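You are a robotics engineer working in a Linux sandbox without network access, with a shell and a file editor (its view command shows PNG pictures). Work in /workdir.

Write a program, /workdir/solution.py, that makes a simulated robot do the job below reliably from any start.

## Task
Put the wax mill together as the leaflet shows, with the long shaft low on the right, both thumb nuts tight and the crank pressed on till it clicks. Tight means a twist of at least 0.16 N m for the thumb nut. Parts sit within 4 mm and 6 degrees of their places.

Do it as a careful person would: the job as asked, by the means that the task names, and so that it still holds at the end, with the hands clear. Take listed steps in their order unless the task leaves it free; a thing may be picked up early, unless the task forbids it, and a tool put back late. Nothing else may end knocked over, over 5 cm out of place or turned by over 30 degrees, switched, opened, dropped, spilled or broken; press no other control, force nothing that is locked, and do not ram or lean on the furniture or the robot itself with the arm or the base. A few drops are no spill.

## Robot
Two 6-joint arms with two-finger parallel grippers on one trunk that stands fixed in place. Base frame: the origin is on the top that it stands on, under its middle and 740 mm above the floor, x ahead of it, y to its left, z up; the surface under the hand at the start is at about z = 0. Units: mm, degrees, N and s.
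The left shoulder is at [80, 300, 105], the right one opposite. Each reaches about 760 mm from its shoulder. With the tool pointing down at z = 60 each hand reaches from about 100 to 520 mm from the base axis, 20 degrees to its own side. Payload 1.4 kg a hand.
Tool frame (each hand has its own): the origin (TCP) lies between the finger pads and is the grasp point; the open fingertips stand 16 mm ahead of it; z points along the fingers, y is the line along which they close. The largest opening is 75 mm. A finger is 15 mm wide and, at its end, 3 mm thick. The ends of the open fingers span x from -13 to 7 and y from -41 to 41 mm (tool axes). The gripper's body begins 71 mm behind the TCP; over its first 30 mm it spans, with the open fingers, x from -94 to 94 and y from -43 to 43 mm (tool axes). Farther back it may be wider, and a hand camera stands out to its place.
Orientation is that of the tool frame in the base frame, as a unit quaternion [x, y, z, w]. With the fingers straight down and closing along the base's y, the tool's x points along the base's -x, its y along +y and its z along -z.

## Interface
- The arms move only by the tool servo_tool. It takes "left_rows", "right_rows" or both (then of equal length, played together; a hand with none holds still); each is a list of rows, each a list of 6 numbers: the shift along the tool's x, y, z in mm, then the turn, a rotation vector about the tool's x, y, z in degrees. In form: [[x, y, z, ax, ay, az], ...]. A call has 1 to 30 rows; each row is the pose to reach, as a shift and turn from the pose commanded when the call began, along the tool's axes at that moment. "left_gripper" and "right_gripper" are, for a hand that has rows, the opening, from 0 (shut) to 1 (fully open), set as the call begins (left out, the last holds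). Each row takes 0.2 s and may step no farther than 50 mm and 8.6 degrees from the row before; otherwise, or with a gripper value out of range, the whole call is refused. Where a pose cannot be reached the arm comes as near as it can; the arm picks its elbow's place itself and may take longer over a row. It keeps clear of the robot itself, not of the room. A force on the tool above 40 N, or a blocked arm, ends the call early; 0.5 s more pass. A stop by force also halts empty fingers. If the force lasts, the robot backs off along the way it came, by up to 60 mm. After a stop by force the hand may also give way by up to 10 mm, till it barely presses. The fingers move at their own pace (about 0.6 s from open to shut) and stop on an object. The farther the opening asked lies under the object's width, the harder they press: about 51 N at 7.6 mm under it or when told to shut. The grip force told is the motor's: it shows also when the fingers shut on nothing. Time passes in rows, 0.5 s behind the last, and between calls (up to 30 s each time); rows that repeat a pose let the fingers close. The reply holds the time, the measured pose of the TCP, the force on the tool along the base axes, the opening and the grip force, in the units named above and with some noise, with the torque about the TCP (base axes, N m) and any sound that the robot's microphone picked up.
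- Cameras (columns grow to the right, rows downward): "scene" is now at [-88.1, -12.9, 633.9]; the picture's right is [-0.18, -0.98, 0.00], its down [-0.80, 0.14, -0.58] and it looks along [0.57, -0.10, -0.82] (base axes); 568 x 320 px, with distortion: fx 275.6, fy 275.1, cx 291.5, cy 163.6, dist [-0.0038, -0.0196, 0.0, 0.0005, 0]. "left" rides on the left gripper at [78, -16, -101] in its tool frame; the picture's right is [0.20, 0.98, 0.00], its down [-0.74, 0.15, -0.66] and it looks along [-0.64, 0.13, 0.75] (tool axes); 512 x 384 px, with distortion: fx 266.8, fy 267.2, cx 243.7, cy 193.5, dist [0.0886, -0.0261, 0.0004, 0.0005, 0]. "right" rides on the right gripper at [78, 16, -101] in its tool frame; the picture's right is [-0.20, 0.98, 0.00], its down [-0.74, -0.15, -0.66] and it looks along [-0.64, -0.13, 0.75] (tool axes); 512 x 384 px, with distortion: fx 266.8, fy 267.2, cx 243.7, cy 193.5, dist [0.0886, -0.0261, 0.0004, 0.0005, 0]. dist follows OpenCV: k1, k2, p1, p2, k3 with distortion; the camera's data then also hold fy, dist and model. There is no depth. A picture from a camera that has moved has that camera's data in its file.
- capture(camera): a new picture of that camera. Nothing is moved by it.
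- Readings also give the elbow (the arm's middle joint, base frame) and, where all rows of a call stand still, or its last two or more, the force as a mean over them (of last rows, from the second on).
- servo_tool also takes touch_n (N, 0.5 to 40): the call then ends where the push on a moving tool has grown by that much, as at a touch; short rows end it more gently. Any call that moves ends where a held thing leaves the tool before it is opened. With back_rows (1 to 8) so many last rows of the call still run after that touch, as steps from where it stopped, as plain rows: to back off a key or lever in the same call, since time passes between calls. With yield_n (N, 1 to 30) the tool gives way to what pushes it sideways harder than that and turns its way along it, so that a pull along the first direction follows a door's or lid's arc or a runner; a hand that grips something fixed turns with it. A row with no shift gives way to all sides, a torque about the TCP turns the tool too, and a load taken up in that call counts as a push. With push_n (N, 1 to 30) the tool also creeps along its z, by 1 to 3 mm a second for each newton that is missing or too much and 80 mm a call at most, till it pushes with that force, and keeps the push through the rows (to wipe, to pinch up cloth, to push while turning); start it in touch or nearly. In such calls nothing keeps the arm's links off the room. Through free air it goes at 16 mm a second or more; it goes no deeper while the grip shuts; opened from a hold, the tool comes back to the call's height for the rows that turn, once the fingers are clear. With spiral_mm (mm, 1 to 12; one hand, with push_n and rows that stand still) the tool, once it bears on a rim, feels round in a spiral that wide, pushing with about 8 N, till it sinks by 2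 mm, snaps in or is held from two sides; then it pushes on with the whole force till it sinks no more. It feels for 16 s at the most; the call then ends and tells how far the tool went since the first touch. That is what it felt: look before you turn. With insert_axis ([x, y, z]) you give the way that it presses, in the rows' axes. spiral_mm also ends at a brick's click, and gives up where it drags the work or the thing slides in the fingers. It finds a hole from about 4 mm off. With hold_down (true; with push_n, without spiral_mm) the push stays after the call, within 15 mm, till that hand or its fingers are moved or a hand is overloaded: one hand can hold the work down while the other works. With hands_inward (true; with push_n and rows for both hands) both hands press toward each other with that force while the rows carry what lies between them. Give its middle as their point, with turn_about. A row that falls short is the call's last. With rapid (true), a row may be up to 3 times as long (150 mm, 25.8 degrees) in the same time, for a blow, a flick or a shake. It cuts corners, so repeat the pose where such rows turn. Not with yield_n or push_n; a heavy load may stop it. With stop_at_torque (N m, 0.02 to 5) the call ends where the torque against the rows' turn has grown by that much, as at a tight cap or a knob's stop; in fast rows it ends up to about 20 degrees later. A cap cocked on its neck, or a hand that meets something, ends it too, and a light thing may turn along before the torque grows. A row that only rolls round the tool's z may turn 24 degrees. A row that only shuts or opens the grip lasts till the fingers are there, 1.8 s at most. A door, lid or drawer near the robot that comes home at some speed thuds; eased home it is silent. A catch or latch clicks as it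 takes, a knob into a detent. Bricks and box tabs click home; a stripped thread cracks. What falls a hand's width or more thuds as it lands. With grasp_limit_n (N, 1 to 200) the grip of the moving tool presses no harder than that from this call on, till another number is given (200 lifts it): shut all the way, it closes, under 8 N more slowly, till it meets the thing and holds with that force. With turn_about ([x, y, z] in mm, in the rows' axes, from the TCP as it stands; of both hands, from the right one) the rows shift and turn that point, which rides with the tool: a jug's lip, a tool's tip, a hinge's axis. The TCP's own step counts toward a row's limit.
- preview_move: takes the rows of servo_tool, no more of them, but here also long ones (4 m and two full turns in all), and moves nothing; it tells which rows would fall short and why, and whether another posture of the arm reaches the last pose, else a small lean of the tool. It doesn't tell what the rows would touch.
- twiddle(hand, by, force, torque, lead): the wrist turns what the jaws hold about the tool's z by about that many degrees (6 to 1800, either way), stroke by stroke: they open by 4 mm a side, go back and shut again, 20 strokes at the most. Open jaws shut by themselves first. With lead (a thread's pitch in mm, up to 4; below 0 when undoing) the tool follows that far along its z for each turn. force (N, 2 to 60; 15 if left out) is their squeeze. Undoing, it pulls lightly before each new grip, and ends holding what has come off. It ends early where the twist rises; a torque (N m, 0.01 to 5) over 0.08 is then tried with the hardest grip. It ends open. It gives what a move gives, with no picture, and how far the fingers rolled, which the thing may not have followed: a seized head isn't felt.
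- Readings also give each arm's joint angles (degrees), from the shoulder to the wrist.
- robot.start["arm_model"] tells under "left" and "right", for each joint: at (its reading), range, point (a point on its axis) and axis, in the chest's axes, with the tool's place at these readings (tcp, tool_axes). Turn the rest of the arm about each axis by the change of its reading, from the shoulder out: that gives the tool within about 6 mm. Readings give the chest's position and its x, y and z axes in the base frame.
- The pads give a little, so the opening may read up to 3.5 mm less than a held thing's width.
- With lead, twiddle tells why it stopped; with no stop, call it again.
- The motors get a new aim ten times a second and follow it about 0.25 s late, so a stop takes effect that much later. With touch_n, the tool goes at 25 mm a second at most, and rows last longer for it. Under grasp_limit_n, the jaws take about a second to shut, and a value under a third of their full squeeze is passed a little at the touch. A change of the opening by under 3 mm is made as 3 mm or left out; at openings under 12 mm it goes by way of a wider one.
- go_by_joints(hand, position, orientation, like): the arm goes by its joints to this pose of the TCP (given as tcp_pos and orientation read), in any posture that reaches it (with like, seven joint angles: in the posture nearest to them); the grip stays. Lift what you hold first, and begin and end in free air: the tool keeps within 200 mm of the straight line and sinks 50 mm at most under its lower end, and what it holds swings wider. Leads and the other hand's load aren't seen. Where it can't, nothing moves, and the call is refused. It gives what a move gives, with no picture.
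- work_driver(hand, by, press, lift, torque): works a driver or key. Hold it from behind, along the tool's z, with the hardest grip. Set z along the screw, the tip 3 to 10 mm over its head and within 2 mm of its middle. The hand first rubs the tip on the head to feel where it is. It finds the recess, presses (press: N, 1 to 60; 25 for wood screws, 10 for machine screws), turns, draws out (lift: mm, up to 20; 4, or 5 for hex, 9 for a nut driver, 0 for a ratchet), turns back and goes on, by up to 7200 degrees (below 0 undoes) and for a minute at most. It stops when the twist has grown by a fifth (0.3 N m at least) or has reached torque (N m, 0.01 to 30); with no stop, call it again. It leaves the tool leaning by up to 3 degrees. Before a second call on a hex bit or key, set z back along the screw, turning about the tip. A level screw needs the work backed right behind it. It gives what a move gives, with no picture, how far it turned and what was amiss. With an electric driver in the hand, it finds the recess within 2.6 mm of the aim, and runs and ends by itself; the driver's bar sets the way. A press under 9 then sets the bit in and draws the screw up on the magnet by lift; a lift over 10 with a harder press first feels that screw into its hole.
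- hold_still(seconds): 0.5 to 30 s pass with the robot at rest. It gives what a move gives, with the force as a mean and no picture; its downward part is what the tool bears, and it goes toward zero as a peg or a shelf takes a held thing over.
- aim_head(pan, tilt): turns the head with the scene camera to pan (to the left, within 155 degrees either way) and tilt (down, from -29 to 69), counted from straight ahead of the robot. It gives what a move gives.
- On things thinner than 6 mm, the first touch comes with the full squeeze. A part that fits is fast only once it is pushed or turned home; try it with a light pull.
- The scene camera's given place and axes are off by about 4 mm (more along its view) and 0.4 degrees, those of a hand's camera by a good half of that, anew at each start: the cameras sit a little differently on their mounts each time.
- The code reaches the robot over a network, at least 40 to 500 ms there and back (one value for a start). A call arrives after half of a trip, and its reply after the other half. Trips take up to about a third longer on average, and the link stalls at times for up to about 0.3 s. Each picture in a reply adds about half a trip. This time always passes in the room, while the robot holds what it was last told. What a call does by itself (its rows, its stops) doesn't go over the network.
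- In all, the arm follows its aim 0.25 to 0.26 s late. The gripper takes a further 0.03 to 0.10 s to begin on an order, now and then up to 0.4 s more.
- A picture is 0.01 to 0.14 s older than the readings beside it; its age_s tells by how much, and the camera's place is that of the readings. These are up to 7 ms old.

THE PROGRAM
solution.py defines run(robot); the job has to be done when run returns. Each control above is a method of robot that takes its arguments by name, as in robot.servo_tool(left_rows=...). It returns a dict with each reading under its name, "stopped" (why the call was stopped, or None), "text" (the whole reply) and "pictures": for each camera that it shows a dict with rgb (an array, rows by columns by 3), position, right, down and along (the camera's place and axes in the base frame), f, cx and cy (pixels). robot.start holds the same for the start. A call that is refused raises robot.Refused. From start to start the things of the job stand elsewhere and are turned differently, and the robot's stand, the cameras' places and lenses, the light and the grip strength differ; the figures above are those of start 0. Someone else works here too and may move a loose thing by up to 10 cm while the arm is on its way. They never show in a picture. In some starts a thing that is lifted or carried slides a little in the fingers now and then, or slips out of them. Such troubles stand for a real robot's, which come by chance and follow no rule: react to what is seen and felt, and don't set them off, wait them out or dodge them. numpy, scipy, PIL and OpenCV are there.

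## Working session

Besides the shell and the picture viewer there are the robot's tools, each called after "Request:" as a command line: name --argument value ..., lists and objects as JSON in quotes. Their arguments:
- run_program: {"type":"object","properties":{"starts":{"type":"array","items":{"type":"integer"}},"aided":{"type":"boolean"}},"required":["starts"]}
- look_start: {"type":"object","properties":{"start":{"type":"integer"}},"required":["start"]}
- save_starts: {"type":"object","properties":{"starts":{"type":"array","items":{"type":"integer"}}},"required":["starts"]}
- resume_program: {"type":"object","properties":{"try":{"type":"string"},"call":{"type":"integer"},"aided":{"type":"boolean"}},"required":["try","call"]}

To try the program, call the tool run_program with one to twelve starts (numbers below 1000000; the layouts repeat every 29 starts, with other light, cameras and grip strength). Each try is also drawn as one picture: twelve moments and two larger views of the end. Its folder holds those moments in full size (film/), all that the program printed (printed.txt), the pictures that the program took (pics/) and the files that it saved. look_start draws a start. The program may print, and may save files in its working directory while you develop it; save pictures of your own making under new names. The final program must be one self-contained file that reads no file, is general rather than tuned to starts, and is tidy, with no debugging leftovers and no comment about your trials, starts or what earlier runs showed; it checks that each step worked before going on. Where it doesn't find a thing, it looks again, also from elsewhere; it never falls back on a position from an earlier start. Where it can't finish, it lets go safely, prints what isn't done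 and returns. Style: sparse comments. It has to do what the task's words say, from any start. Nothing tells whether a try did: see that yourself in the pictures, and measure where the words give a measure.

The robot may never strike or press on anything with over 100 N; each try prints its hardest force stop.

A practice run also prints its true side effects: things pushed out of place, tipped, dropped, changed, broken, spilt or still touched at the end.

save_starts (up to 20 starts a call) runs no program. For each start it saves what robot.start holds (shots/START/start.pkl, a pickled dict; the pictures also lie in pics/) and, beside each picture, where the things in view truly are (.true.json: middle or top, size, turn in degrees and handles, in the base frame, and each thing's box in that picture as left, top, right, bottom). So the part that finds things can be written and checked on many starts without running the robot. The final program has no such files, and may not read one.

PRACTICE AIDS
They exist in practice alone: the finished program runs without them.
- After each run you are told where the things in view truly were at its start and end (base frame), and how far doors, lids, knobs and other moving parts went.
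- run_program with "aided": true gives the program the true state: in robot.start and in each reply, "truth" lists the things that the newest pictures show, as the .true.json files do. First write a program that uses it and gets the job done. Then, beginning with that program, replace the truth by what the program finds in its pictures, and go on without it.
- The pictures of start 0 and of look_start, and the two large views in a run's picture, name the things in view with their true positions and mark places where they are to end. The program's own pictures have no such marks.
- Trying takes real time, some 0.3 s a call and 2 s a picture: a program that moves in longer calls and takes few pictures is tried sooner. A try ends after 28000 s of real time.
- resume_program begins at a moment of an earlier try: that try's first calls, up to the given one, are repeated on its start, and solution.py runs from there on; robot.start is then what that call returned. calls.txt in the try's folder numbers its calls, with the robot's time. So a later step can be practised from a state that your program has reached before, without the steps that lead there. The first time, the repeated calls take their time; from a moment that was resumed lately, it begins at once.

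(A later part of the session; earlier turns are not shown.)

```bash
cd /workdir; cat src/e_arm.py src/f_world.py src/g_motion.py
```

```text
from d_vision import *


# ---------------------------------------------------------------- arm geometry

UPPER_ARM, FOREARM, ELBOW_BEND, WRIST_LINK = 264.0, 252.3, 13.76, 74.1
SHOULDER = np.array([20.0, 105.0])
TCP_OFFSET = np.array([44.2, 0, 166.2])
JOINT_LOW, JOINT_HIGH = np.array([[-146, -88, 2, -88, -88, -118], [146, 118, 175, 88, 88, 118]])


def spins(axis, angles):
    """Poses turned about one of the axes by each of the angles."""
    a = np.radians(angles)
    i, j = (axis + 1) % 3, (axis + 2) % 3
    T = np.tile(np.eye(4), np.shape(a) + (1, 1))
    T[..., i, i] = T[..., j, j] = np.cos(a)
    T[..., j, i], T[..., i, j] = np.sin(a), -np.sin(a)
    return T


def forward(base, q):
    """The poses of upper arm, forearm, wrist and tool."""
    tilt = np.cumsum(q[..., 1:4], -1) - [0, ELBOW_BEND, 0]
    links = spins(2, q[..., :1]) @ spins(1, tilt)
    tool = links[..., 2, :, :] @ spins(0, q[..., 4]) @ spins(2, q[..., 5])
    pan = np.radians(q[..., 0])
    at = np.stack([base[0] + SHOULDER[0] * np.cos(pan), base[1] + SHOULDER[0] * np.sin(pan), SHOULDER[1] + 0 * pan], -1)
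    for k, length in enumerate((UPPER_ARM, FOREARM, WRIST_LINK)):
        links[..., k, :3, 3] = at
        at = at + length * links[..., k, :3, 2]
    tool[..., :3, 3] = at + tool[..., :3, :3] @ TCP_OFFSET
    return tool, links


def backward(base, T):
    """Joint angles of tool poses, and the room in degrees that is left to the nearest limit."""
    x, y, z = np.moveaxis(T[..., :3, 3] - T[..., :3, :3] @ TCP_OFFSET - [*base, 0], -1, 0)
    pan = np.arctan2(y, x)
    c, s = np.cos(pan)[..., None], np.sin(pan)[..., None]
    out, across = c * T[..., 0, :3] + s * T[..., 1, :3], c * T[..., 1, :3] - s * T[..., 0, :3]
    tilt = np.arctan2(out[..., 2], T[..., 2, 2]) % (2 * np.pi)
    radius = np.hypot(x, y)
    r, z = radius - WRIST_LINK * np.sin(tilt) - SHOULDER[0], z - WRIST_LINK * np.cos(tilt) - SHOULDER[1]
    cosine = (r * r + z * z - UPPER_ARM ** 2 - FOREARM ** 2) / (2 * UPPER_ARM * FOREARM)
    bend = np.arccos(np.clip(cosine, -1, 1))
    lift = np.arctan2(r, z) - np.arctan2(FOREARM * np.sin(bend), UPPER_ARM + FOREARM * np.cos(bend))
    q = np.degrees(np.stack([pan, lift, bend, tilt - lift - bend, -np.arcsin(np.clip(across[..., 2], -1, 1)),
                             np.arctan2(across[..., 0], across[..., 1])], -1))
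    q += np.array([0, 0, ELBOW_BEND, -ELBOW_BEND, 0, 0])
    room = np.minimum(q - JOINT_LOW, JOINT_HIGH - q).min(-1)
    unusual = np.minimum(np.minimum(np.degrees(bend) - 20, (radius - 60) / 3), 76 - np.abs(q[..., 4]))
    return q, np.minimum(room, unusual)
from e_arm import *


# ---------------------------------------------------------------- what is known of arms and things

# Errors of an arm: six joint offsets, the give of three joints, what is left at the tool, the camera's mount.
OFFSETS, GIVE, REST, MOUNT = slice(0, 6), slice(6, 9), slice(9, 15), slice(15, 21)
REST_SIGMA = np.array([1.2, 1.2, 1.2, 0.3, 0.3, 0.3])
ARM_SIGMA = np.r_[[1.6] * 6, [0.12] * 3, REST_SIGMA, [2.0] * 3, [0.3] * 3]
HEAD_SIGMA = np.r_[[0] * 15, 3, 3, 6, [0.4] * 3]
MASS = dict(long=0.3, short=0.3, trough=0.1, bridge=0.1, board=0.05, crank=0.1)


class Thing:
    """Its pose is in the base frame or, while it is held, in that tool's frame."""

    def __init__(self, kind, T):
        self.kind, self.shape, self.T = kind, SHAPES[kind], T
        self.hand, self.grasp, self.fitted = None, None, False


class Arm:
    def __init__(self, hand, start):
        self.hand, self.side = hand, 1 if hand == "left" else -1
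        self.base = (np.array(start["arm_model"][hand]["point"][0]) + start["chest position"])[:2]
        self.errors, self.load = np.zeros(21), None
        self.errors[GIVE] = 0.12
        self.parked = np.array([15.0 * self.side, -30, 90, 70, 0, 0])
        self.take_readings(start)
        self.aim = self.read
        self.mount = inv(self.read) @ View(start["pictures"][hand]).pose

    def take_readings(self, reply):
        R = Rotation.from_quat(reply[self.hand + "_orientation"]).as_matrix()
        self.read, self.opening = pose(reply[self.hand + "_tcp_pos"], R), reply[self.hand + "_opening"]
        self.force, self.torque = (np.array(reply[self.hand + k]) for k in ("_force", "_wrist_torque"))

    def offsets(self, q, errors):
        """True less read joint angles; the pitch joints give under the weight that they carry."""
        tool, links = forward(self.base, q)
        out = np.array([*rot(EZ * q[0])[:2, 0], 0])
        r = np.r_[links[:, :3, 3] @ out, apply(tool, [(-44.2, 0, -166.2), (-44, 0, -100), (0, 0, 0)]) @ out]
        at = np.r_[(r[:3] + r[1:4]) / 2, r[3:]]
        mass = np.array([1.2, 1.0, 0.4, 0.4, 0.7, MASS.get(self.load.kind, 0) if self.load else 0])
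        torque = [mass[k:] @ (at[k:] - r[k]) * 9.81e-3 for k in range(3)]
        return errors[OFFSETS] + np.r_[0, errors[GIVE] * torque, 0, 0]

    def true(self, read=None, errors=None):
        errors = self.errors if errors is None else errors
        q = backward(self.base, self.read if read is None else read)[0]
        return forward(self.base, q + self.offsets(q, errors))[0] @ twist(errors[REST])

    def as_read(self, T):
        q = backward(self.base, T @ inv(twist(self.errors[REST])))[0]
        return forward(self.base, q - self.offsets(q - self.offsets(q, self.errors), self.errors))[0]

    def camera(self, given, errors):
        return self.true(given @ inv(self.mount), errors) @ self.mount @ twist(errors[MOUNT])

    def joints(self):
        return backward(self.base, self.true())[0]

    def bodies(self, q=None):
        tool, links = forward(self.base, self.joints() if q is None else q)
        hand = [(HAND[self.hand], tool)] + [(shape, tool @ T) for shape, T in fingers(self.opening)]
        return hand + list(zip(LINKS, links))


class Head:
    hand = "scene"

    def __init__(self):
        self.errors = np.zeros(21)

    @staticmethod
    def camera(given, errors):
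        return given @ twist(errors[MOUNT])


class World:
    """A Kalman filter over the errors of arms and cameras and the poses of the things."""

    def __init__(self, start):
        self.arms, self.head = [Arm(hand, start) for hand in HANDS], Head()
        self.things, self.slots, self.cov, self.white = [], {}, np.zeros((0, 0)), {}
        for arm in self.arms:
            self.assume(arm, np.diag(ARM_SIGMA ** 2))
        self.assume(self.head, np.diag(HEAD_SIGMA ** 2))
        self.fixtures = [(ARM_FOOT, flat(*arm.base)) for arm in self.arms] + [(HEAD_POLE, np.eye(4))]

    def assume(self, key, cov):
        if key not in self.slots:
            self.slots[key] = np.arange(len(cov)) + len(self.cov)
            self.cov = np.pad(self.cov, (0, len(cov)))
        i = self.slots[key]
        self.cov[i] = self.cov[:, i] = 0
        self.cov[np.ix_(i, i)] = cov

    def loosen(self, key, cov, part=slice(None)):
        i = self.slots[key][part]
        self.cov[np.ix_(i, i)] += cov

    def travelled(self, arm, way):
        keep, i = np.exp(-way / 200), self.slots[arm][REST]
        arm.errors[REST] *= keep
        self.cov[i] *= keep
        self.cov[:, i] *= keep
        self.loosen(arm, np.diag(REST_SIGMA ** 2) * (1 - keep ** 2), REST)

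    def lay(self, thing, T, shift, turn):
        """Takes the thing to lie on the table, within so many mm and degrees."""
        thing.T, thing.hand = T, None
        self.assume(thing, spread([shift, shift, 0.1, 0.1, 0.1, turn], pose(R=T[:3, :3].T)))
        if thing not in self.things:
            self.things.append(thing)

    def of_kind(self, *kinds):
        return [t for t in self.things if t.kind in kinds]

    @property
    def frame(self):
        return self.of_kind("frame")[0]

    @staticmethod
    def place(thing):
        return thing.T if thing.hand is None else thing.hand.true() @ thing.T

    def shot(self, eye, picture):
        """A picture, with its colours set against the table's."""
        view = View(picture)
        view.eye = eye
        uv = np.stack(np.meshgrid(*(np.arange(3, n, 6) for n in view.size)), -1).reshape(-1, 2)
        X = self.on_table(view, uv)
        bare = (X[:, 0] > -100) & (X[:, 0] < 700) & (np.abs(X[:, 1]) < 600)
        bare &= view.mask(self.in_view(view))[uv[:, 1], uv[:, 0]] == 0
        tint = view.tint[uv[bare, 1], uv[bare, 0]]
        if len(tint) > 400:
            self.white[eye] = np.median(tint[tint[:, 2] > np.percentile(tint[:, 2], 30)], 0)
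        view.tint -= self.white.get(eye, 0)
        return view

    @staticmethod
    def on_table(view, uv, height=0.0):
        C = view.eye.camera(view.pose, view.eye.errors)
        D = view.rays(uv) @ C[:3, :3].T
        return C[:3, 3] + D * (height - C[2, 3]) / np.minimum(D[:, 2:], -1e-3)

    def seen_from(self, view, thing, errors):
        eye = view.eye
        if thing.hand is eye:
            return inv(eye.mount @ twist(errors[MOUNT])) @ thing.T
        return inv(eye.camera(view.pose, errors)) @ self.place(thing)

    def in_view(self, view, but=None):
        """Everything that may hide something, in the camera's frame."""
        eye = view.eye
        bodies = [(t.shape, self.seen_from(view, t, eye.errors)) for t in self.things if t is not but]
        C = inv(eye.camera(view.pose, eye.errors))
        robot = self.fixtures + [body for arm in self.arms if arm is not eye for body in arm.bodies()]
        bodies += [(shape, C @ T) for shape, T in robot]
        if eye is not self.head:
            C = inv(eye.mount @ twist(eye.errors[MOUNT]))
            bodies += [(shape, C @ T) for shape, T in fingers(eye.opening) + [(PALM, np.eye(4))]]
        return [(shape, T) for shape, T in bodies if view.may_show(shape, T)]

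    def match(self, view, thing, others=None):
        """Fits a thing to a picture without taking the result over."""
        eye = view.eye
        T = self.seen_from(view, thing, eye.errors)
        G = np.zeros((6, len(self.cov)))
        for k, i in enumerate(self.slots[eye]):
            if self.cov[i, i] > 0:
                G[:, i] = untwist(inv(T) @ self.seen_from(view, thing, eye.errors + 0.02 * np.eye(21)[k])) * 50
        G[:, self.slots[thing]] = np.eye(6)
        before = G @ self.cov @ G.T + np.diag([0.2, 0.2, 0.2, 0.05, 0.05, 0.05]) ** 2
        others = self.in_view(view, thing) if others is None else others
        d, after, share, length = view.fit(thing.shape, T, before, others)
        return dict(G=G, before=before, after=after, d=d, share=share, length=length)

    def accept(self, m):
        gain = self.cov @ m["G"].T @ inv(m["before"])
        self.cov -= gain @ (m["before"] - m["after"]) @ gain.T
        change = gain @ m["d"]
        for key, i in self.slots.items():
            if isinstance(key, Thing):
                key.T = key.T @ twist(change[i])
            else:
                key.errors += change[i]

    def observe(self, view, thing, least=0.45):
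        """Takes over what the picture shows of a thing; tells whether it was there."""
        m = self.match(view, thing)
        if m["share"] > least:
            self.accept(m)
        return m["share"] > least
from f_world import *


# ---------------------------------------------------------------- moving the arms

class Trouble(Exception):
    """A step did not go as it should."""


@functools.cache
def skin(shape, step):
    return shape.skin(step)


def hand_points(arm, opening, fine=True):
    """Points on the hand, each with the room that it needs beyond that of the fingertips."""
    tips = np.vstack([apply(T, skin(shape, 6 if fine else 18)) for shape, T in fingers(opening)])
    body = skin(HAND[arm.hand], 12 if fine else 24)
    return np.r_[tips, body], np.r_[np.clip(-tips[:, 2] / 30, 0, 1.5), np.full(len(body), 2.0)]


def clearance(arm, q, points, bodies, within=25.0):
    """The least distance of hand and forearm from the table and the bodies, for each posture."""
    tool, links = forward(arm.base, q)
    parts = [(tool, points[0]), (links[:, 1], skin(LINKS[1], 35)), (links[:, 2], skin(LINKS[2], 30))]
    X = np.concatenate([P @ T[:, :3, :3].swapaxes(1, 2) + T[:, None, :3, 3] for T, P in parts], 1)
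    d = np.minimum(X[..., 2], within)
    for shape, T in bodies:
        corners = apply(T, shape.corners)
        near = ((X > corners.min(0) - within) & (X < corners.max(0) + within)).all(-1)
        if near.any():
            d[near] = np.minimum(d[near], shape.distance(apply(inv(T), X[near]), within))
    n = len(points[0])
    own = (X[:, :n:4] - links[:, None, 0, :3, 3]) @ links[:, 0, :3, :3]
    own = LINKS[0].distance(own.reshape(-1, 3), within + 10).reshape(len(q), -1).min(1) - 10
    return np.minimum(np.minimum((d[:, :n] - points[1]).min(1), d[:, n:].min(1) - 3), own)


def lines(poses, step, turn=7.0):
    """The poses after the first, joined by straight steps."""
    way = []
    for A, B in zip(poses, poses[1:]):
        n = int(max(norm(B[:3, 3] - A[:3, 3]) / step, norm(rotvec(B @ inv(A))) / turn) - 1e-6) + 1
        way += [between(A, B, k / n) for k in range(1, n + 1)]
    return way


def joint_lines(stops, step):
    return np.vstack([stops[:1]] + [np.linspace(a, b, int(norm((b - a) * JOINT_WORTH) / step) + 2)[1:]
                                    for a, b in zip(stops, stops[1:])])


JOINT_WORTH = np.array([7.0, 7, 6, 4.5, 4.5, 3.5])


class Mover(World):
    def __init__(self, robot):
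        super().__init__(robot.start)
        self.robot, self.random = robot, np.random.default_rng(0)

    def call(self, control, **arguments):
        try:
            reply = getattr(self.robot, control)(**arguments)
        except self.robot.Refused as refusal:
            raise Trouble(str(refusal))
        for arm in self.arms:
            before = arm.read
            arm.take_readings(reply)
            self.travelled(arm, norm(untwist(inv(before) @ arm.read) * [1, 1, 1, 4, 4, 4]))
        return reply

    def look(self, eye):
        return self.shot(eye, self.robot.capture(camera=eye.hand)["pictures"][eye.hand])

    def other(self, arm):
        return self.arms[arm is self.arms[0]]

    def obstacles(self, arm, but=(), parked=True):
        things = [(t.shape, t.T) for t in self.things if t.hand is None and t not in but]
        return things + self.fixtures + self.other(arm).bodies(self.other(arm).parked if parked else None)

    def play(self, arm, poses, opening=None, pressing=False, **options):
        """Runs the tool through true poses and returns the last reply.

        Unless the tool is pressing, its command counts as reached, so that the arm's droop is made up for."""
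        if not pressing:
            arm.aim = arm.read
        if opening is not None:
            options[arm.hand + "_gripper"] = float(np.clip(opening / 75, 0, 1))
        aims = lines([arm.aim] + [arm.as_read(T) for T in poses], 48, 8.4)
        for k in range(0, len(aims), 30):
            rows = [untwist(inv(arm.aim) @ T).tolist() for T in aims[k:k + 30]]
            reply = self.call("servo_tool", **{arm.hand + "_rows": rows}, **options)
            arm.aim = aims[k:k + 30][-1]
            if reply["stopped"] or "out of reach" in reply["text"]:
                arm.aim = arm.read
                reply["stopped"] = reply["stopped"] or "out of reach"
                break
        return reply

    def run_free(self, arm, poses, **options):
        reply = self.play(arm, poses, **options)
        if reply["stopped"]:
            raise Trouble(f"the {arm.hand} arm was stopped: {reply['stopped']}")

    def straight(self, arm, *stops, step=20.0, **options):
        self.run_free(arm, lines([arm.true(), *stops], step), **options)

    def settle(self, arm, T, within=0.7, tries=3):
        for _ in range(tries):
            if norm(untwist(inv(T) @ arm.true()) * [1, 1, 1, 1.3, 1.3, 1.3]) < within:
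                break
            self.straight(arm, T)

    def route(self, arm, goal, opening):
        """Postures on a short, free way; what is held stays low."""
        start, bodies = arm.joints(), self.obstacles(arm, parked=False)
        X, room = hand_points(arm, opening, False)
        if arm.load:
            held = apply(arm.load.T, skin(arm.load.shape, 16))
            X, room = np.r_[X, held], np.r_[room, np.zeros(len(held))]
        ends = np.array([start, goal])
        tight = clearance(arm, ends, (X, room), bodies)

        def free(q, margin):
            away = norm((q[:, None] - ends) * JOINT_WORTH, axis=2)
            return clearance(arm, q, (X, room), bodies) > np.minimum((tight - 1.5 + away / 12).min(1), margin)

        for margin, wide in ((18, 0.5), (18, 1), (12, 1.6), (6, 1.2)):
            n = 200
            size = self.random.uniform(0.1, 1, (n, 1, 1)) * wide
            sway = self.random.normal(size=(n, 2, 6)) * [22, 16, 16, 22, 18, 22] + [0, -28, -8, 22, 0, 0]
            along = np.sort(self.random.uniform(-0.2, 1.2, (n, 2, 1)), 1).clip(0, 1)
            via = np.clip(start + along * (goal - start) + size * sway, JOINT_LOW + 4, JOINT_HIGH - 4)
            via[::2, 1] = via[::2, 0]
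            via[0] = start
            stops = np.concatenate([np.tile(start, (n, 1, 1)), via, np.tile(goal, (n, 1, 1))], 1)
            tool = forward(arm.base, via)[0]
            cost = norm(np.diff(stops, axis=1) * JOINT_WORTH, axis=2).sum(1) + tool[..., 2, 3].max(1) * bool(arm.load)
            usable = backward(arm.base, tool)[1].min(1) > 2
            usable[0] = True
            for k in np.argsort(cost):
                if usable[k] and free(via[k], margin).all():
                    q = joint_lines(stops[k], 12)
                    if free(q[::5], margin).all() and free(q, margin).all():
                        return stops[k]
        raise Trouble(f"no free way for the {arm.hand} arm")

    def travel(self, arm, T, opening=None, then=()):
        goal, room = backward(arm.base, T)
        if room < 0:
            raise Trouble("a pose is out of reach")
        q = joint_lines(self.route(arm, goal, max(arm.opening, opening or 0)), 3)
        tool = forward(arm.base, q)[0]
        turn = np.degrees(norm(np.diff(tool[:, :3, :3], axis=0), axis=(1, 2)) / np.sqrt(2))
        pace = np.max([norm(np.diff(tool[:, :3, 3], axis=0), axis=1) / (32 if arm.load else 42), turn / 7.6,
                       np.abs(np.diff(q, axis=0)).max(1) / 10], 0)
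        done = np.r_[0, np.cumsum(pace + 1e-6)]
        marks = np.r_[0.35, np.linspace(1, done[-1] - 0.9, int(done[-1])), done[-1] - 0.3] if done[-1] > 3 else []
        q = np.array([np.interp([*marks, done[-1]], done, joint) for joint in q.T]).T
        self.run_free(arm, [*forward(arm.base, q)[0], *then], opening=opening)

    def park(self, arm):
        if np.abs(arm.joints() - arm.parked).max() > 6:
            self.travel(arm, forward(arm.base, arm.parked)[0])

    def go(self, arm, T, opening=None):
        """Travels to a pose once the other arm is out of the way."""
        self.park(self.other(arm))
        self.travel(arm, T, opening)

    def grip(self, arm, opening, **options):
        return self.play(arm, [arm.true(arm.aim)], opening, pressing=True, **options)
```

```bash
cd /workdir; cat src/h_plan.py src/i_find.py
```

```text
from g_motion import *


# ---------------------------------------------------------------- choosing grasps

@dataclasses.dataclass
class Grasp:
    T: np.ndarray
    width: float
    opening: float
    cost: float
    firm: bool


def grasps(width, pads, yaws, pitches, cost=0.0, rolls=(0,), gap=24, firm=True):
    """Grasps that put the middle of the fingers' ends at the pad points; only firm ones serve for fitting."""
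    return [Grasp(pose(p, tool_axes(yaw, pitch, roll)) @ pose(-8 * EZ), width, min(width + gap, 75),
                  cost + norm(np.subtract(p, np.mean(pads, 0))) / 12 + (abs(pitch - 20) + abs(roll)) / 10, firm)
            for p in pads for yaw in yaws for pitch in pitches for roll in rolls]


def row(x, ys, z):
    return [(x, y, z) for y in ys]


PITCHES, ANY_PITCH = range(0, 46, 5), range(-25, 46, 10)
GRASPS = dict(
    trough=grasps(3, row(-27.5, range(-16, 17, 4), 37), [90, -90], range(15, 46, 5))
    + grasps(58, row(0, (-32, -16, 0, 16, 32), 35), [90], ANY_PITCH, firm=False)
    + grasps(3, [(-8, 56.5, 35), (0, 56.5, 35)], [0, 180], range(20, 46, 5), 4, firm=False),
    long=grasps(44, row(0, range(-18, 19, 6), -4), [-90, 90], PITCHES),
    short=grasps(44, row(0, range(-18, 19, 6), -4), [90], PITCHES),
    block=grasps(27, [(0, 0, 24)], [0], PITCHES)
    + grasps(27, [(0, 0, 20)], [0], ANY_PITCH, 3, (-12, 0, 12), 14, False)
    + grasps(16, [(0, 0, 22)], [90], ANY_PITCH, 5, gap=26, firm=False),
    bridge=grasps(13.6, row(0, (-8, 0, 8), 20), [90], PITCHES) + grasps(59, [(0, 0, 20)], [0], PITCHES, 3),
    board=grasps(48, row(0, range(-48, 49, 8), 12), [90], PITCHES)
    + grasps(48, row(0, range(-70, 71, 14), 13), [90], ANY_PITCH, 4, (-6, 0, 6), firm=False),
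    nut=grasps(30, [(0, 0, 12.5)], [0], PITCHES)
    + grasps(30, [(0, 0, 12.5)], [0], ANY_PITCH, 3, (-10, 0, 10), 14, False)
    + grasps(30, [(0, 0, 16)], [0], ANY_PITCH, 5, (-20, 20), 14, False),
    crank=grasps(26, row(57.7, (-50, -42), 0), [90], PITCHES, rolls=(-15, 0, 15))
    + grasps(26, row(57.7, (-50, -42), 0), [90, -90], ANY_PITCH, 2, (-25, 0, 25), firm=False)
    + grasps(6, [(30, -21, 2)], [0, 180], ANY_PITCH, 3, firm=False))
HALF_TURN, ROLLED = spins(2, [0, 180]), spins(1, np.arange(0, 360, 10))
SYMMETRIES = dict(trough=HALF_TURN, long=ROLLED, short=np.r_[ROLLED, ROLLED @ HALF_TURN[1]], block=HALF_TURN,
                  bridge=HALF_TURN, board=HALF_TURN, nut=spins(2, np.arange(0, 360, 10)), crank=np.eye(4)[None])


@dataclasses.dataclass
class Approach:
    """The poses that a part passes on its way in, and the shifts by which the opened hand may leave."""
    stops: np.ndarray
    exits: list
    frame: Thing = None
    cost: float = 0.0

    @property
    def way(self):
        return self.frame.T @ self.stops if self.frame else self.stops


@dataclasses.dataclass
class Plan:
    arm: Arm
    grasp: Grasp
    picked: np.ndarray
    approach: Approach


STANDOFF, LIFT = pose(-50 * EZ), pose(30 * EZ)


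def cheapest(costs, count):
    """The indices of the least finite costs, in order."""
    order = np.argsort(costs, None)[:count]
    return zip(*np.unravel_index(order[np.isfinite(costs.ravel()[order])], costs.shape))


class Planner(Mover):
    def way_is_free(self, arm, stops, opening, bodies, least):
        q, room = backward(arm.base, np.array([stops[0], *lines(stops, 8)]))
        points = hand_points(arm, opening)
        return room.min() > 1 and all(clearance(arm, q[k::4], points, bodies, 12).min() > least
                                      for k in range(min(4, len(q))))

    def can_pick(self, arm, thing, T, grasp):
        tool, bodies = T @ grasp.T, self.obstacles(arm, [thing])
        return (self.way_is_free(arm, [tool], grasp.opening, bodies + [(thing.shape, T)], 0.5)
                and self.way_is_free(arm, [tool @ STANDOFF, tool @ pose(-14 * EZ)], grasp.opening, bodies, 4)
                and self.way_is_free(arm, [tool, LIFT @ tool], grasp.width, bodies, 1))

    def exit_from(self, arm, thing, tool, opening, exits):
        """The first of the ways out that is free."""
        bodies = self.obstacles(arm, [thing])
        for shifts in exits:
            stops = [tool] + [shifted(tool, v) for v in shifts] if shifts else [tool, tool @ STANDOFF]
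            if self.way_is_free(arm, stops, opening, bodies, 0):
                return stops[1:]
        return None

    def can_put(self, arm, thing, approach, grasp):
        tools, bodies = approach.way @ grasp.T, self.obstacles(arm, [thing])
        return (self.way_is_free(arm, tools[-1:], grasp.width + 4, bodies, 1)
                and self.way_is_free(arm, tools, grasp.width, bodies, 1.5)
                and self.exit_from(arm, thing, tools[-1], grasp.width + 5, approach.exits) is not None)

    @staticmethod
    def table_costs(arm, tools):
        """How hard tool poses at the table are to come to and to leave; infinite out of reach."""
        q, room = backward(arm.base, np.stack([tools, tools @ STANDOFF, LIFT @ tools]))
        room = np.where(tools[..., 2, 2] < -0.55, room.min(0), -1)
        cost = 30 / np.maximum(room, 1) + np.abs(q[0, ..., 5]) / 60 + 8 * np.abs(tools[..., 2, 1])
        return np.where(room > 3, cost, np.inf)

    @staticmethod
    def mill_costs(arm, tools, approaches):
        q, room = backward(arm.base, np.array([a.way for a in approaches]) @ tools[:, None, None])
        room = room.min(-1)
        cost = 40 / np.maximum(room, 1) + np.abs(q[..., -1, 5]) / 60 + [a.cost for a in approaches]
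        return np.where(room > 3, cost, np.inf)

    def approaches(self, kind, side=1):
        """The ways into the mill for a part; side tells the left one of a pair from the right one."""
        out, up, stroke = [None], [[45 * EZ]], []
        if kind == "trough":
            ways = [([(-135, 0, 21), (0, 0, 21), (0, 0, BASE_TOP + tilt / 2)], rot(-EY * tilt), tilt / 2)
                    for tilt in (0, 4, 8)]
            exits = [[28 * EZ, (-125, 0, 28)], [(-5, 0, 26), (-125, 0, 26)]]
        elif kind in ("long", "short"):
            ways = [([(0, 0, 203), (0, 0, 175), (0, 0, SHAFT_Z + 44 * (kind == "short"))], None, 0)]
            rise = 110 if kind == "long" else 70
            exits = [[rise * EZ], *out]
        elif kind == "block":
            ways, exits = [([(0, side * CHEEK_Y, z) for z in (188, 167, BLOCK_Z + 3)], None, 0)], up + out
        elif kind == "bridge":
            ways, exits = [([(0, 0, z) for z in (203, STUD_TOP + 3, BRIDGE_Z)], None, 0)], out + up
        elif kind == "nut":
            ways = [([(side * STUD_X, side * CHEEK_Y, z) for z in (206, STUD_TOP + 3, STUD_TOP - 3)], None, 0)]
            exits, stroke = out + up, spins(2, [-50, -100])
        elif kind == "board":
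            ways = [([(PIN_X - 30, 0, 135), (PIN_X, 0, 119), (PIN_X, 0, 107)], rot(-EY * tilt), tilt / 4)
                    for tilt in (16, 19, 22)]
            exits = [[(-10, 0, 26), (-60, 0, 40)]]
        else:
            ways = [([(0, SHOULDER_Y - y, SHAFT_Z) for y in (45, 19, 0)], rot(EY * spin), abs(spin - 30) / 20)
                    for spin in range(-90, 91, 10)]
            exits = out
        ways = [([pose(p, R) for p in stops] + [pose(stops[-1]) @ T for T in stroke], cost) for stops, R, cost in ways]
        return [Approach(np.array(stops) @ S, exits, self.frame, cost) for stops, cost in ways for S in SYMMETRIES[kind]]

    def resting_places(self, thing):
        """Poses on free table where a part may be laid down, with a cost for each."""
        bodies = [(t.shape, t.T) for t in self.things if t is not thing and t.hand is None] + self.fixtures
        yaws = range(0, {"nut": 1, "crank": 360, "long": 360}.get(thing.kind, 180), 30)
        places = np.array([flat(x, y, -thing.shape.low[2], yaw)
                           for x in range(130, 450, 35) for y in range(-420, 421, 35) for yaw in yaws])
        X = (skin(thing.shape, 30) @ places[:, :3, :3].swapaxes(1, 2) + places[:, None, :3, 3]).reshape(-1, 3)
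        room = np.min([shape.distance(apply(inv(T), X), 60.0) for shape, T in bodies], 0)
        room = room.reshape(len(places), -1).min(1)
        cost = 120 / np.maximum(room, 1) + norm(places[:, :2, 3] - self.place(thing)[:2, 3], axis=1) / 150
        return places[room > 25], cost[room > 25]

    def plan(self, thing, side):
        """A plan that fits the part, or else one that lays it down where it can be gripped anew."""
        options, turns = GRASPS[thing.kind], SYMMETRIES[thing.kind]
        if thing.hand:
            options = [dataclasses.replace(thing.grasp, T=inv(thing.T))] + options
        approaches, poses = self.approaches(thing.kind, side), self.place(thing) @ turns
        tools, own, firm = (np.array([getattr(g, key) for g in options]) for key in ("T", "cost", "firm"))
        pick = np.array([self.table_costs(arm, poses @ tools[:, None]) for arm in self.arms])
        put = np.full((2, len(options), len(approaches)), np.inf)
        put[:, firm] = [self.mill_costs(arm, tools[firm], approaches) for arm in self.arms]
        if thing.hand:
            pick[:] = np.inf
            pick[self.arms.index(thing.hand), 0, 0] = 0

        @functools.cache
        def picked(a, g):
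            return next((poses[k] for k, in cheapest(pick[a, g], 5)
                         if thing.hand or self.can_pick(self.arms[a], thing, poses[k], options[g])), None)

        @functools.cache
        def approach(a, g):
            return next((approaches[k] for k, in cheapest(put[a, g], 5)
                         if self.can_put(self.arms[a], thing, approaches[k], options[g])), None)

        for a, g in cheapest(own + pick.min(2) + put.min(2), 250):
            if approach(a, g) and picked(a, g) is not None:
                return Plan(self.arms[a], options[g], picked(a, g), approach(a, g))

        places, spot = self.resting_places(thing)
        places = places[:, None] @ turns[::max(1, len(turns) // 12)]
        legs = []
        for costs, works in ((pick, picked), (put, approach)):
            found = [(a, g) for a in (0, 1) for g in itertools.islice(
                (g for g, in cheapest(own + costs[a].min(1), 250) if works(a, g) is not None), 4)]
            legs.append((found, np.array([self.table_costs(self.arms[a], places @ tools[g]) + own[g] + costs[a, g].min()
                                          for a, g in found])))
        (firsts, down), (seconds, up) = legs
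        if firsts and seconds:
            for i, j, p in cheapest(down.min(2)[:, None] + 1.5 * up.min(2) + spot, 300):
                (a, g), (b, h) = firsts[i], seconds[j]
                P = places[p, down[i, p].argmin()]
                hop = Approach(np.array([LIFT @ P, pose(4 * EZ) @ P, P]), [None])
                if (self.can_put(self.arms[a], thing, hop, options[g])
                        and self.can_pick(self.arms[b], thing, places[p, up[j, p].argmin()], options[h])):
                    return Plan(self.arms[a], options[g], picked(a, g), hop)
        raise Trouble(f"no grasp was found for the {thing.kind}")
from h_plan import *


# ---------------------------------------------------------------- finding things

# For each kind: its colours, the first of them telling most, and the turns on the table worth trying.
LOOKS = dict(frame=(("green",), range(-30, 31, 15)), rack=(("wood", "steel"), range(-30, 31, 15)),
             trough=(("copper",), range(0, 180, 15)), bridge=(("red",), range(0, 180, 15)),
             board=(("brown",), range(0, 180, 12)), block=(("brass",), range(0, 180, 15)),
             crank=(("iron", "wood"), range(0, 360, 15)), nut=(("iron",), [0]),
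             long=(("steel",), range(0, 360, 15)), short=(("steel",), range(0, 180, 15)))
COUNT = dict(frame=1, trough=1, bridge=1, board=1, cradle=1, crank=1, block=2, nut=2, long=1, short=1)
TABLE_LOW, TABLE_HIGH = np.array([[-130, -640], [740, 580]])
# The leaflet's print: across, up and how dark it is there.
PRINT = np.array([(y, z, 1.0) for y in (148, 50, -50, -148) for z in (108, 183)]
                 + [(160, 33, 1), (30, 42, 2), (-85, 40, 2), (-130, 40, 2), (170, 250, 1), (100, 250, 1)]
                 + [(y, z, 0) for y in (196, 99, 0, -99, -196) for z in (110, 190)]
                 + [(y, z, 0) for y in (160, 80, -20) for z in (75, 155)]
                 + [(y, 40, 0) for y in (198, 90, -35)] + [(y, 250, 0) for y in (20, -60, -140)])


def cut(image, x, y, w, h):
    return cv2.warpAffine(image, np.float32([[1, 0, -x], [0, 1, -y]]), (w, h), flags=cv2.INTER_NEAREST)


def on_ground(T, kind):
    return flat(*T[:2, 3], -SHAPES[kind].low[2], yaw_of(T))


class Finder(Planner):
    def __init__(self, robot):
        super().__init__(robot)
        self.trial = Thing("nut", np.eye(4))
        cells = np.stack(np.meshgrid(*map(np.arange, TABLE_LOW + 30, TABLE_HIGH - 20, (20, 20)), [10.0]), -1).reshape(-1, 3)
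        reach = np.min([norm(cells[:, :2] - arm.base, axis=1) for arm in self.arms], 0)
        self.cells = cells[(reach > 70) & (reach < 640) & (norm(cells, axis=1) > 80)]
        self.unseen, self.hints, self.refuted = np.ones(len(self.cells), bool), [], []

    def clear(self, view, but=None):
        """The pixels that show nothing known."""
        return cv2.dilate(view.mask(self.in_view(view, but)), np.ones((5, 5))) == 0

    def sightings(self, view, kind, but=None):
        """Poses on the table whose silhouettes cover patches of a kind's colour, with how well they do."""
        shape, (colours, yaws) = SHAPES[kind], LOOKS[kind]
        X = self.on_table(view, np.stack(np.meshgrid(*(np.arange(2, n, 4) for n in view.size)), -1).reshape(-1, 2))
        table = np.uint8(((X[:, :2] > TABLE_LOW) & (X[:, :2] < TABLE_HIGH)).all(1)).reshape(view.size[1] // 4, -1)
        clear = self.clear(view, but) & (cv2.resize(table, view.size, interpolation=cv2.INTER_NEAREST) > 0)
        likes = [np.float32(likeness(view.tint, colour) * clear) for colour in colours]
        C = inv(view.eye.camera(view.pose, view.eye.errors))
        middle, rest = (shape.low + shape.high) / 2, -shape.low[2]
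        level = min(middle[2] + rest, 50)
        patches = cv2.morphologyEx(np.uint8(likes[0] > 0.5), cv2.MORPH_OPEN, np.ones((2, 2)))
        joined = cv2.dilate(patches, np.ones((11, 11) if kind == "rack" else (3, 3)))
        _, labels, stats, centres = cv2.connectedComponentsWithStats(joined)
        found = []
        for k in np.argsort(-stats[1:, 4])[:12] + 1:
            patch, at = (labels == k) & (patches > 0), self.on_table(view, [centres[k]], level)[0]
            area = np.count_nonzero(view.mask([(shape, C @ flat(*(at - middle)[:2], rest))], colours[:1]))
            if not 0.15 * area < patch.sum() < 3 * area:
                continue
            tried = []
            for yaw in yaws:
                T = flat(*(at - rot(EZ * yaw) @ middle)[:2], rest, yaw)
                for slide in (0.5, 0.1):
                    M = view.mask([(shape, C @ T)], colours)
                    x, y, w, h = cv2.boundingRect(M)
                    if not w:
                        break
                    r = int(slide * max(w, h)) + 2
                    score = sum(cv2.matchTemplate(cut(2 * like - clear, x - r, y - r, w + 2 * r, h + 2 * r),
                                                  np.float32(M[y:y + h, x:x + w] == j + 1), cv2.TM_CCORR)
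                                for j, like in enumerate(likes))
                    uv = view.project(apply(C, [*apply(T, middle)[:2], level]))
                    ends = self.on_table(view, [uv, uv + cv2.minMaxLoc(score)[3] - r], level)
                    T = shifted(T, ends[1] - ends[0])
                M = view.mask([(shape, C @ T)], colours)
                hit = np.array([like[M == j + 1].sum() for j, like in enumerate(likes)])
                whole = np.array([(0.3 + 0.7 * clear[M == j + 1]).sum() for j in range(len(likes))]) + 1
                tried.append((min(hit.sum() / (whole.sum() + (patch & (M == 0)).sum()), 1.6 * (hit / whole).min()), T))
            found.append(sorted(tried, key=lambda t: -t[0]))
        return sorted(found, key=lambda tried: -tried[0][0])

    def spot(self, view, kind, but=None):
        """Where a picture shows things of a kind that are not yet known: cover, share of edges met, pose."""
        found, others = [], self.in_view(view, but)
        for tried in self.sightings(view, kind, but)[:4]:
            fits = []
            for cover, T in tried[:8 if kind == "block" and view.eye is not self.head else 3]:
                if cover > max(0.3, 0.8 * tried[0][0]):
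                    self.trial.kind, self.trial.shape, self.trial.T = kind, SHAPES[kind], T
                    self.assume(self.trial, spread([3, 3, 0.1, 0.1, 0.1, 6]))
                    m = self.match(view, self.trial, others)
                    fits.append((tried[0][0], m["share"], on_ground(T @ twist(m["d"]), kind)))
            found += sorted(fits, key=lambda f: f[1])[-1:]
        return sorted(found, key=lambda f: -f[0] * f[1])

    def spot_leaflet(self, view):
        places = np.array([flat(x, y, 0, yaw) for x in range(450, 740, 8) for y in range(-560, 500, 10)
                           for yaw in range(-15, 16, 5)])
        places = inv(view.pose) @ places
        X = np.c_[PRINT[:, 1] * 138 / 265 - 96, PRINT[:, :2]]
        uv = view.project(X @ places[:, :3, :3].swapaxes(1, 2) + places[:, None, :3, 3])
        shown = view.inside(uv) & (view.sample(np.float32(self.clear(view)), uv) > 0.9)
        dark = -view.sample(cv2.GaussianBlur(view.tint[..., 2], (0, 0), 1.5), uv)
        a, b = (shown * (v - (v * shown).sum(1, keepdims=True) / (shown.sum(1, keepdims=True) + 1e-9))
                for v in (dark, PRINT[:, 2]))
        score = (a * b).sum(1) / (norm(a, axis=1) * norm(b, axis=1) + 1) * np.sqrt(shown.mean(1))
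        if score.max() > 0.62:
            T = view.pose @ places[score.argmax()]
            self.lay(Thing("leaflet", T), T, 0, 0)

    def missing(self):
        return [kind for kind, count in COUNT.items() if len(self.of_kind(kind)) < count]

    def add(self, kind, T, view=None):
        """Takes a thing as found, unless something else is there or a closer look has ruled it out."""
        X = apply(T, skin(SHAPES[kind], 12))
        if (any(k == kind and norm(p - T[:3, 3]) < 25 for k, p in self.refuted)
                or any(t.shape.distance(apply(inv(self.place(t)), X)).min() < -4 for t in self.things)):
            return
        thing = Thing(kind, T)
        self.lay(thing, T, 6, 8)
        if view:
            self.observe(view, thing, 0.3)
        if kind == "rack":
            thing.kind, thing.shape = "cradle", SHAPES["cradle"]
            for roller, seat in IN_CRADLE.items():
                self.lay(Thing(roller, seat), thing.T @ seat, 5, 2)

    def scan(self, view):
        """Takes in the missing things that a picture shows, and notes what else may be one."""
        if view.eye is self.head and not self.of_kind("leaflet"):
            self.spot_leaflet(view)
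        for kind in self.missing():
            if kind in self.missing() and (kind not in IN_CRADLE or self.of_kind("cradle")):
                sought = "rack" if kind == "cradle" else kind
                for cover, share, T in self.spot(view, sought):
                    if cover * share < 0.33:
                        self.hints.append((cover * share, sought, T))
                    elif kind in self.missing():
                        self.add(sought, T, view)
        X = apply(inv(view.eye.camera(view.pose, view.eye.errors)), self.cells)
        uv, open_table = view.project(X), cv2.erode(np.float32(self.clear(view)), np.ones((7, 7)))
        self.unseen &= ~((X[:, 2] > 0) & view.inside(uv, 15) & (view.sample(open_table, uv[None])[0] > 0.9))

    def scan_by_head(self, pan, tilt):
        self.call("aim_head", pan=pan, tilt=tilt)
        self.scan(self.look(self.head))

    def vantage(self, arms, target, distances=(200, 260, 320), heading=None, bodies=None):
        """The arm and pose from which a hand's camera best sees a point."""
        turns = np.array([pose(R=tool_axes(yaw, pitch, roll)) for yaw in range(-180, 180, 15)
                          for pitch in range(-20, 71, 10) for roll in (-20, 0, 20)])
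        tools, costs = [], []
        for arm in arms:
            sights = np.array([apply(arm.mount, [0, 0.12 * d, d]) for d in distances])
            T = turns @ np.array([pose(-sight) for sight in sights])[:, None]
            T = pose(target) @ T.reshape(-1, 4, 4)
            q, room = backward(arm.base, T)
            along = T[:, :3, :3] @ arm.mount[:3, 2]
            cost = norm((q - arm.joints()) * JOINT_WORTH, axis=1) / 200 + 20 / np.maximum(room, 1)
            cost += 3 * along[:, 2] if heading is None else 8 * norm(along - heading, axis=1)
            tools.append(T)
            costs.append(np.where((room > 5) & (T[:, 2, 3] > 95) & (T[:, 1, 3] > TABLE_LOW[1] + 60)
                                  & (T[:, 1, 3] < TABLE_HIGH[1] - 60) & (T[:, 0, 3] > TABLE_LOW[0]), cost, np.inf))
        for a, k in cheapest(np.array(costs), 150):
            arm, T = arms[a], tools[a][k]
            q, eye = backward(arm.base, T)[0], (T @ arm.mount)[:3, 3]
            hiding = self.obstacles(arm, bodies or ()) + arm.bodies(q)[3:]
            if (clearance(arm, q[None], hand_points(arm, 75, False), self.obstacles(arm), 30)[0] > 22
                    and View.cast([(shape, pose(-eye) @ B) for shape, B in hiding], (target - eye)[None])[0][0] > 0.93):
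                return arm, T
        raise Trouble("no place to look from")

    def scan_by_hand(self, target):
        arm, T = self.vantage(self.arms, target)
        self.go(arm, T, 75)
        self.scan(self.look(arm))

    def search(self, kind, near=None):
        """Looks for a missing thing with the head, then with the hands where the head saw too little."""
        self.unseen[:], self.hints = True, []
        for arm in self.arms:
            self.park(arm)
        for pan, tilt in ((-12, 50), (-55, 62), (40, 60), (-95, 69)):
            if kind in self.missing():
                self.scan_by_head(pan, tilt)
        if near is None:
            near = np.mean([t.T[:3, 3] for t in self.things if not t.hand], 0)
        for _ in range(8):
            if kind not in self.missing():
                return
            self.hints = [h for h in self.hints if h[0] > 0.12 and h[1] == kind]
            if self.hints:
                best = max(self.hints, key=lambda h: h[0])
                target = best[2][:3, 3]
            else:
                X = self.cells[self.unseen]
                X = X[np.min([t.shape.distance(apply(inv(t.T), X)) for t in self.things], 0) > 12]
                if not len(X):
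                    break
                crowd = np.exp(-norm(X[:, None] - X, axis=2) / 60).sum(1)
                target = X[np.argmax(np.sqrt(crowd) / (norm(X - near, axis=1) + 100))]
            try:
                self.scan_by_hand(target)
            except Trouble:
                pass
            self.unseen &= norm(self.cells - target, axis=1) > 45
            self.hints = [h for h in self.hints if norm(h[2][:3, 3] - target) > 40]
        if kind in self.missing():
            raise Trouble(f"the {kind} was not found")
```

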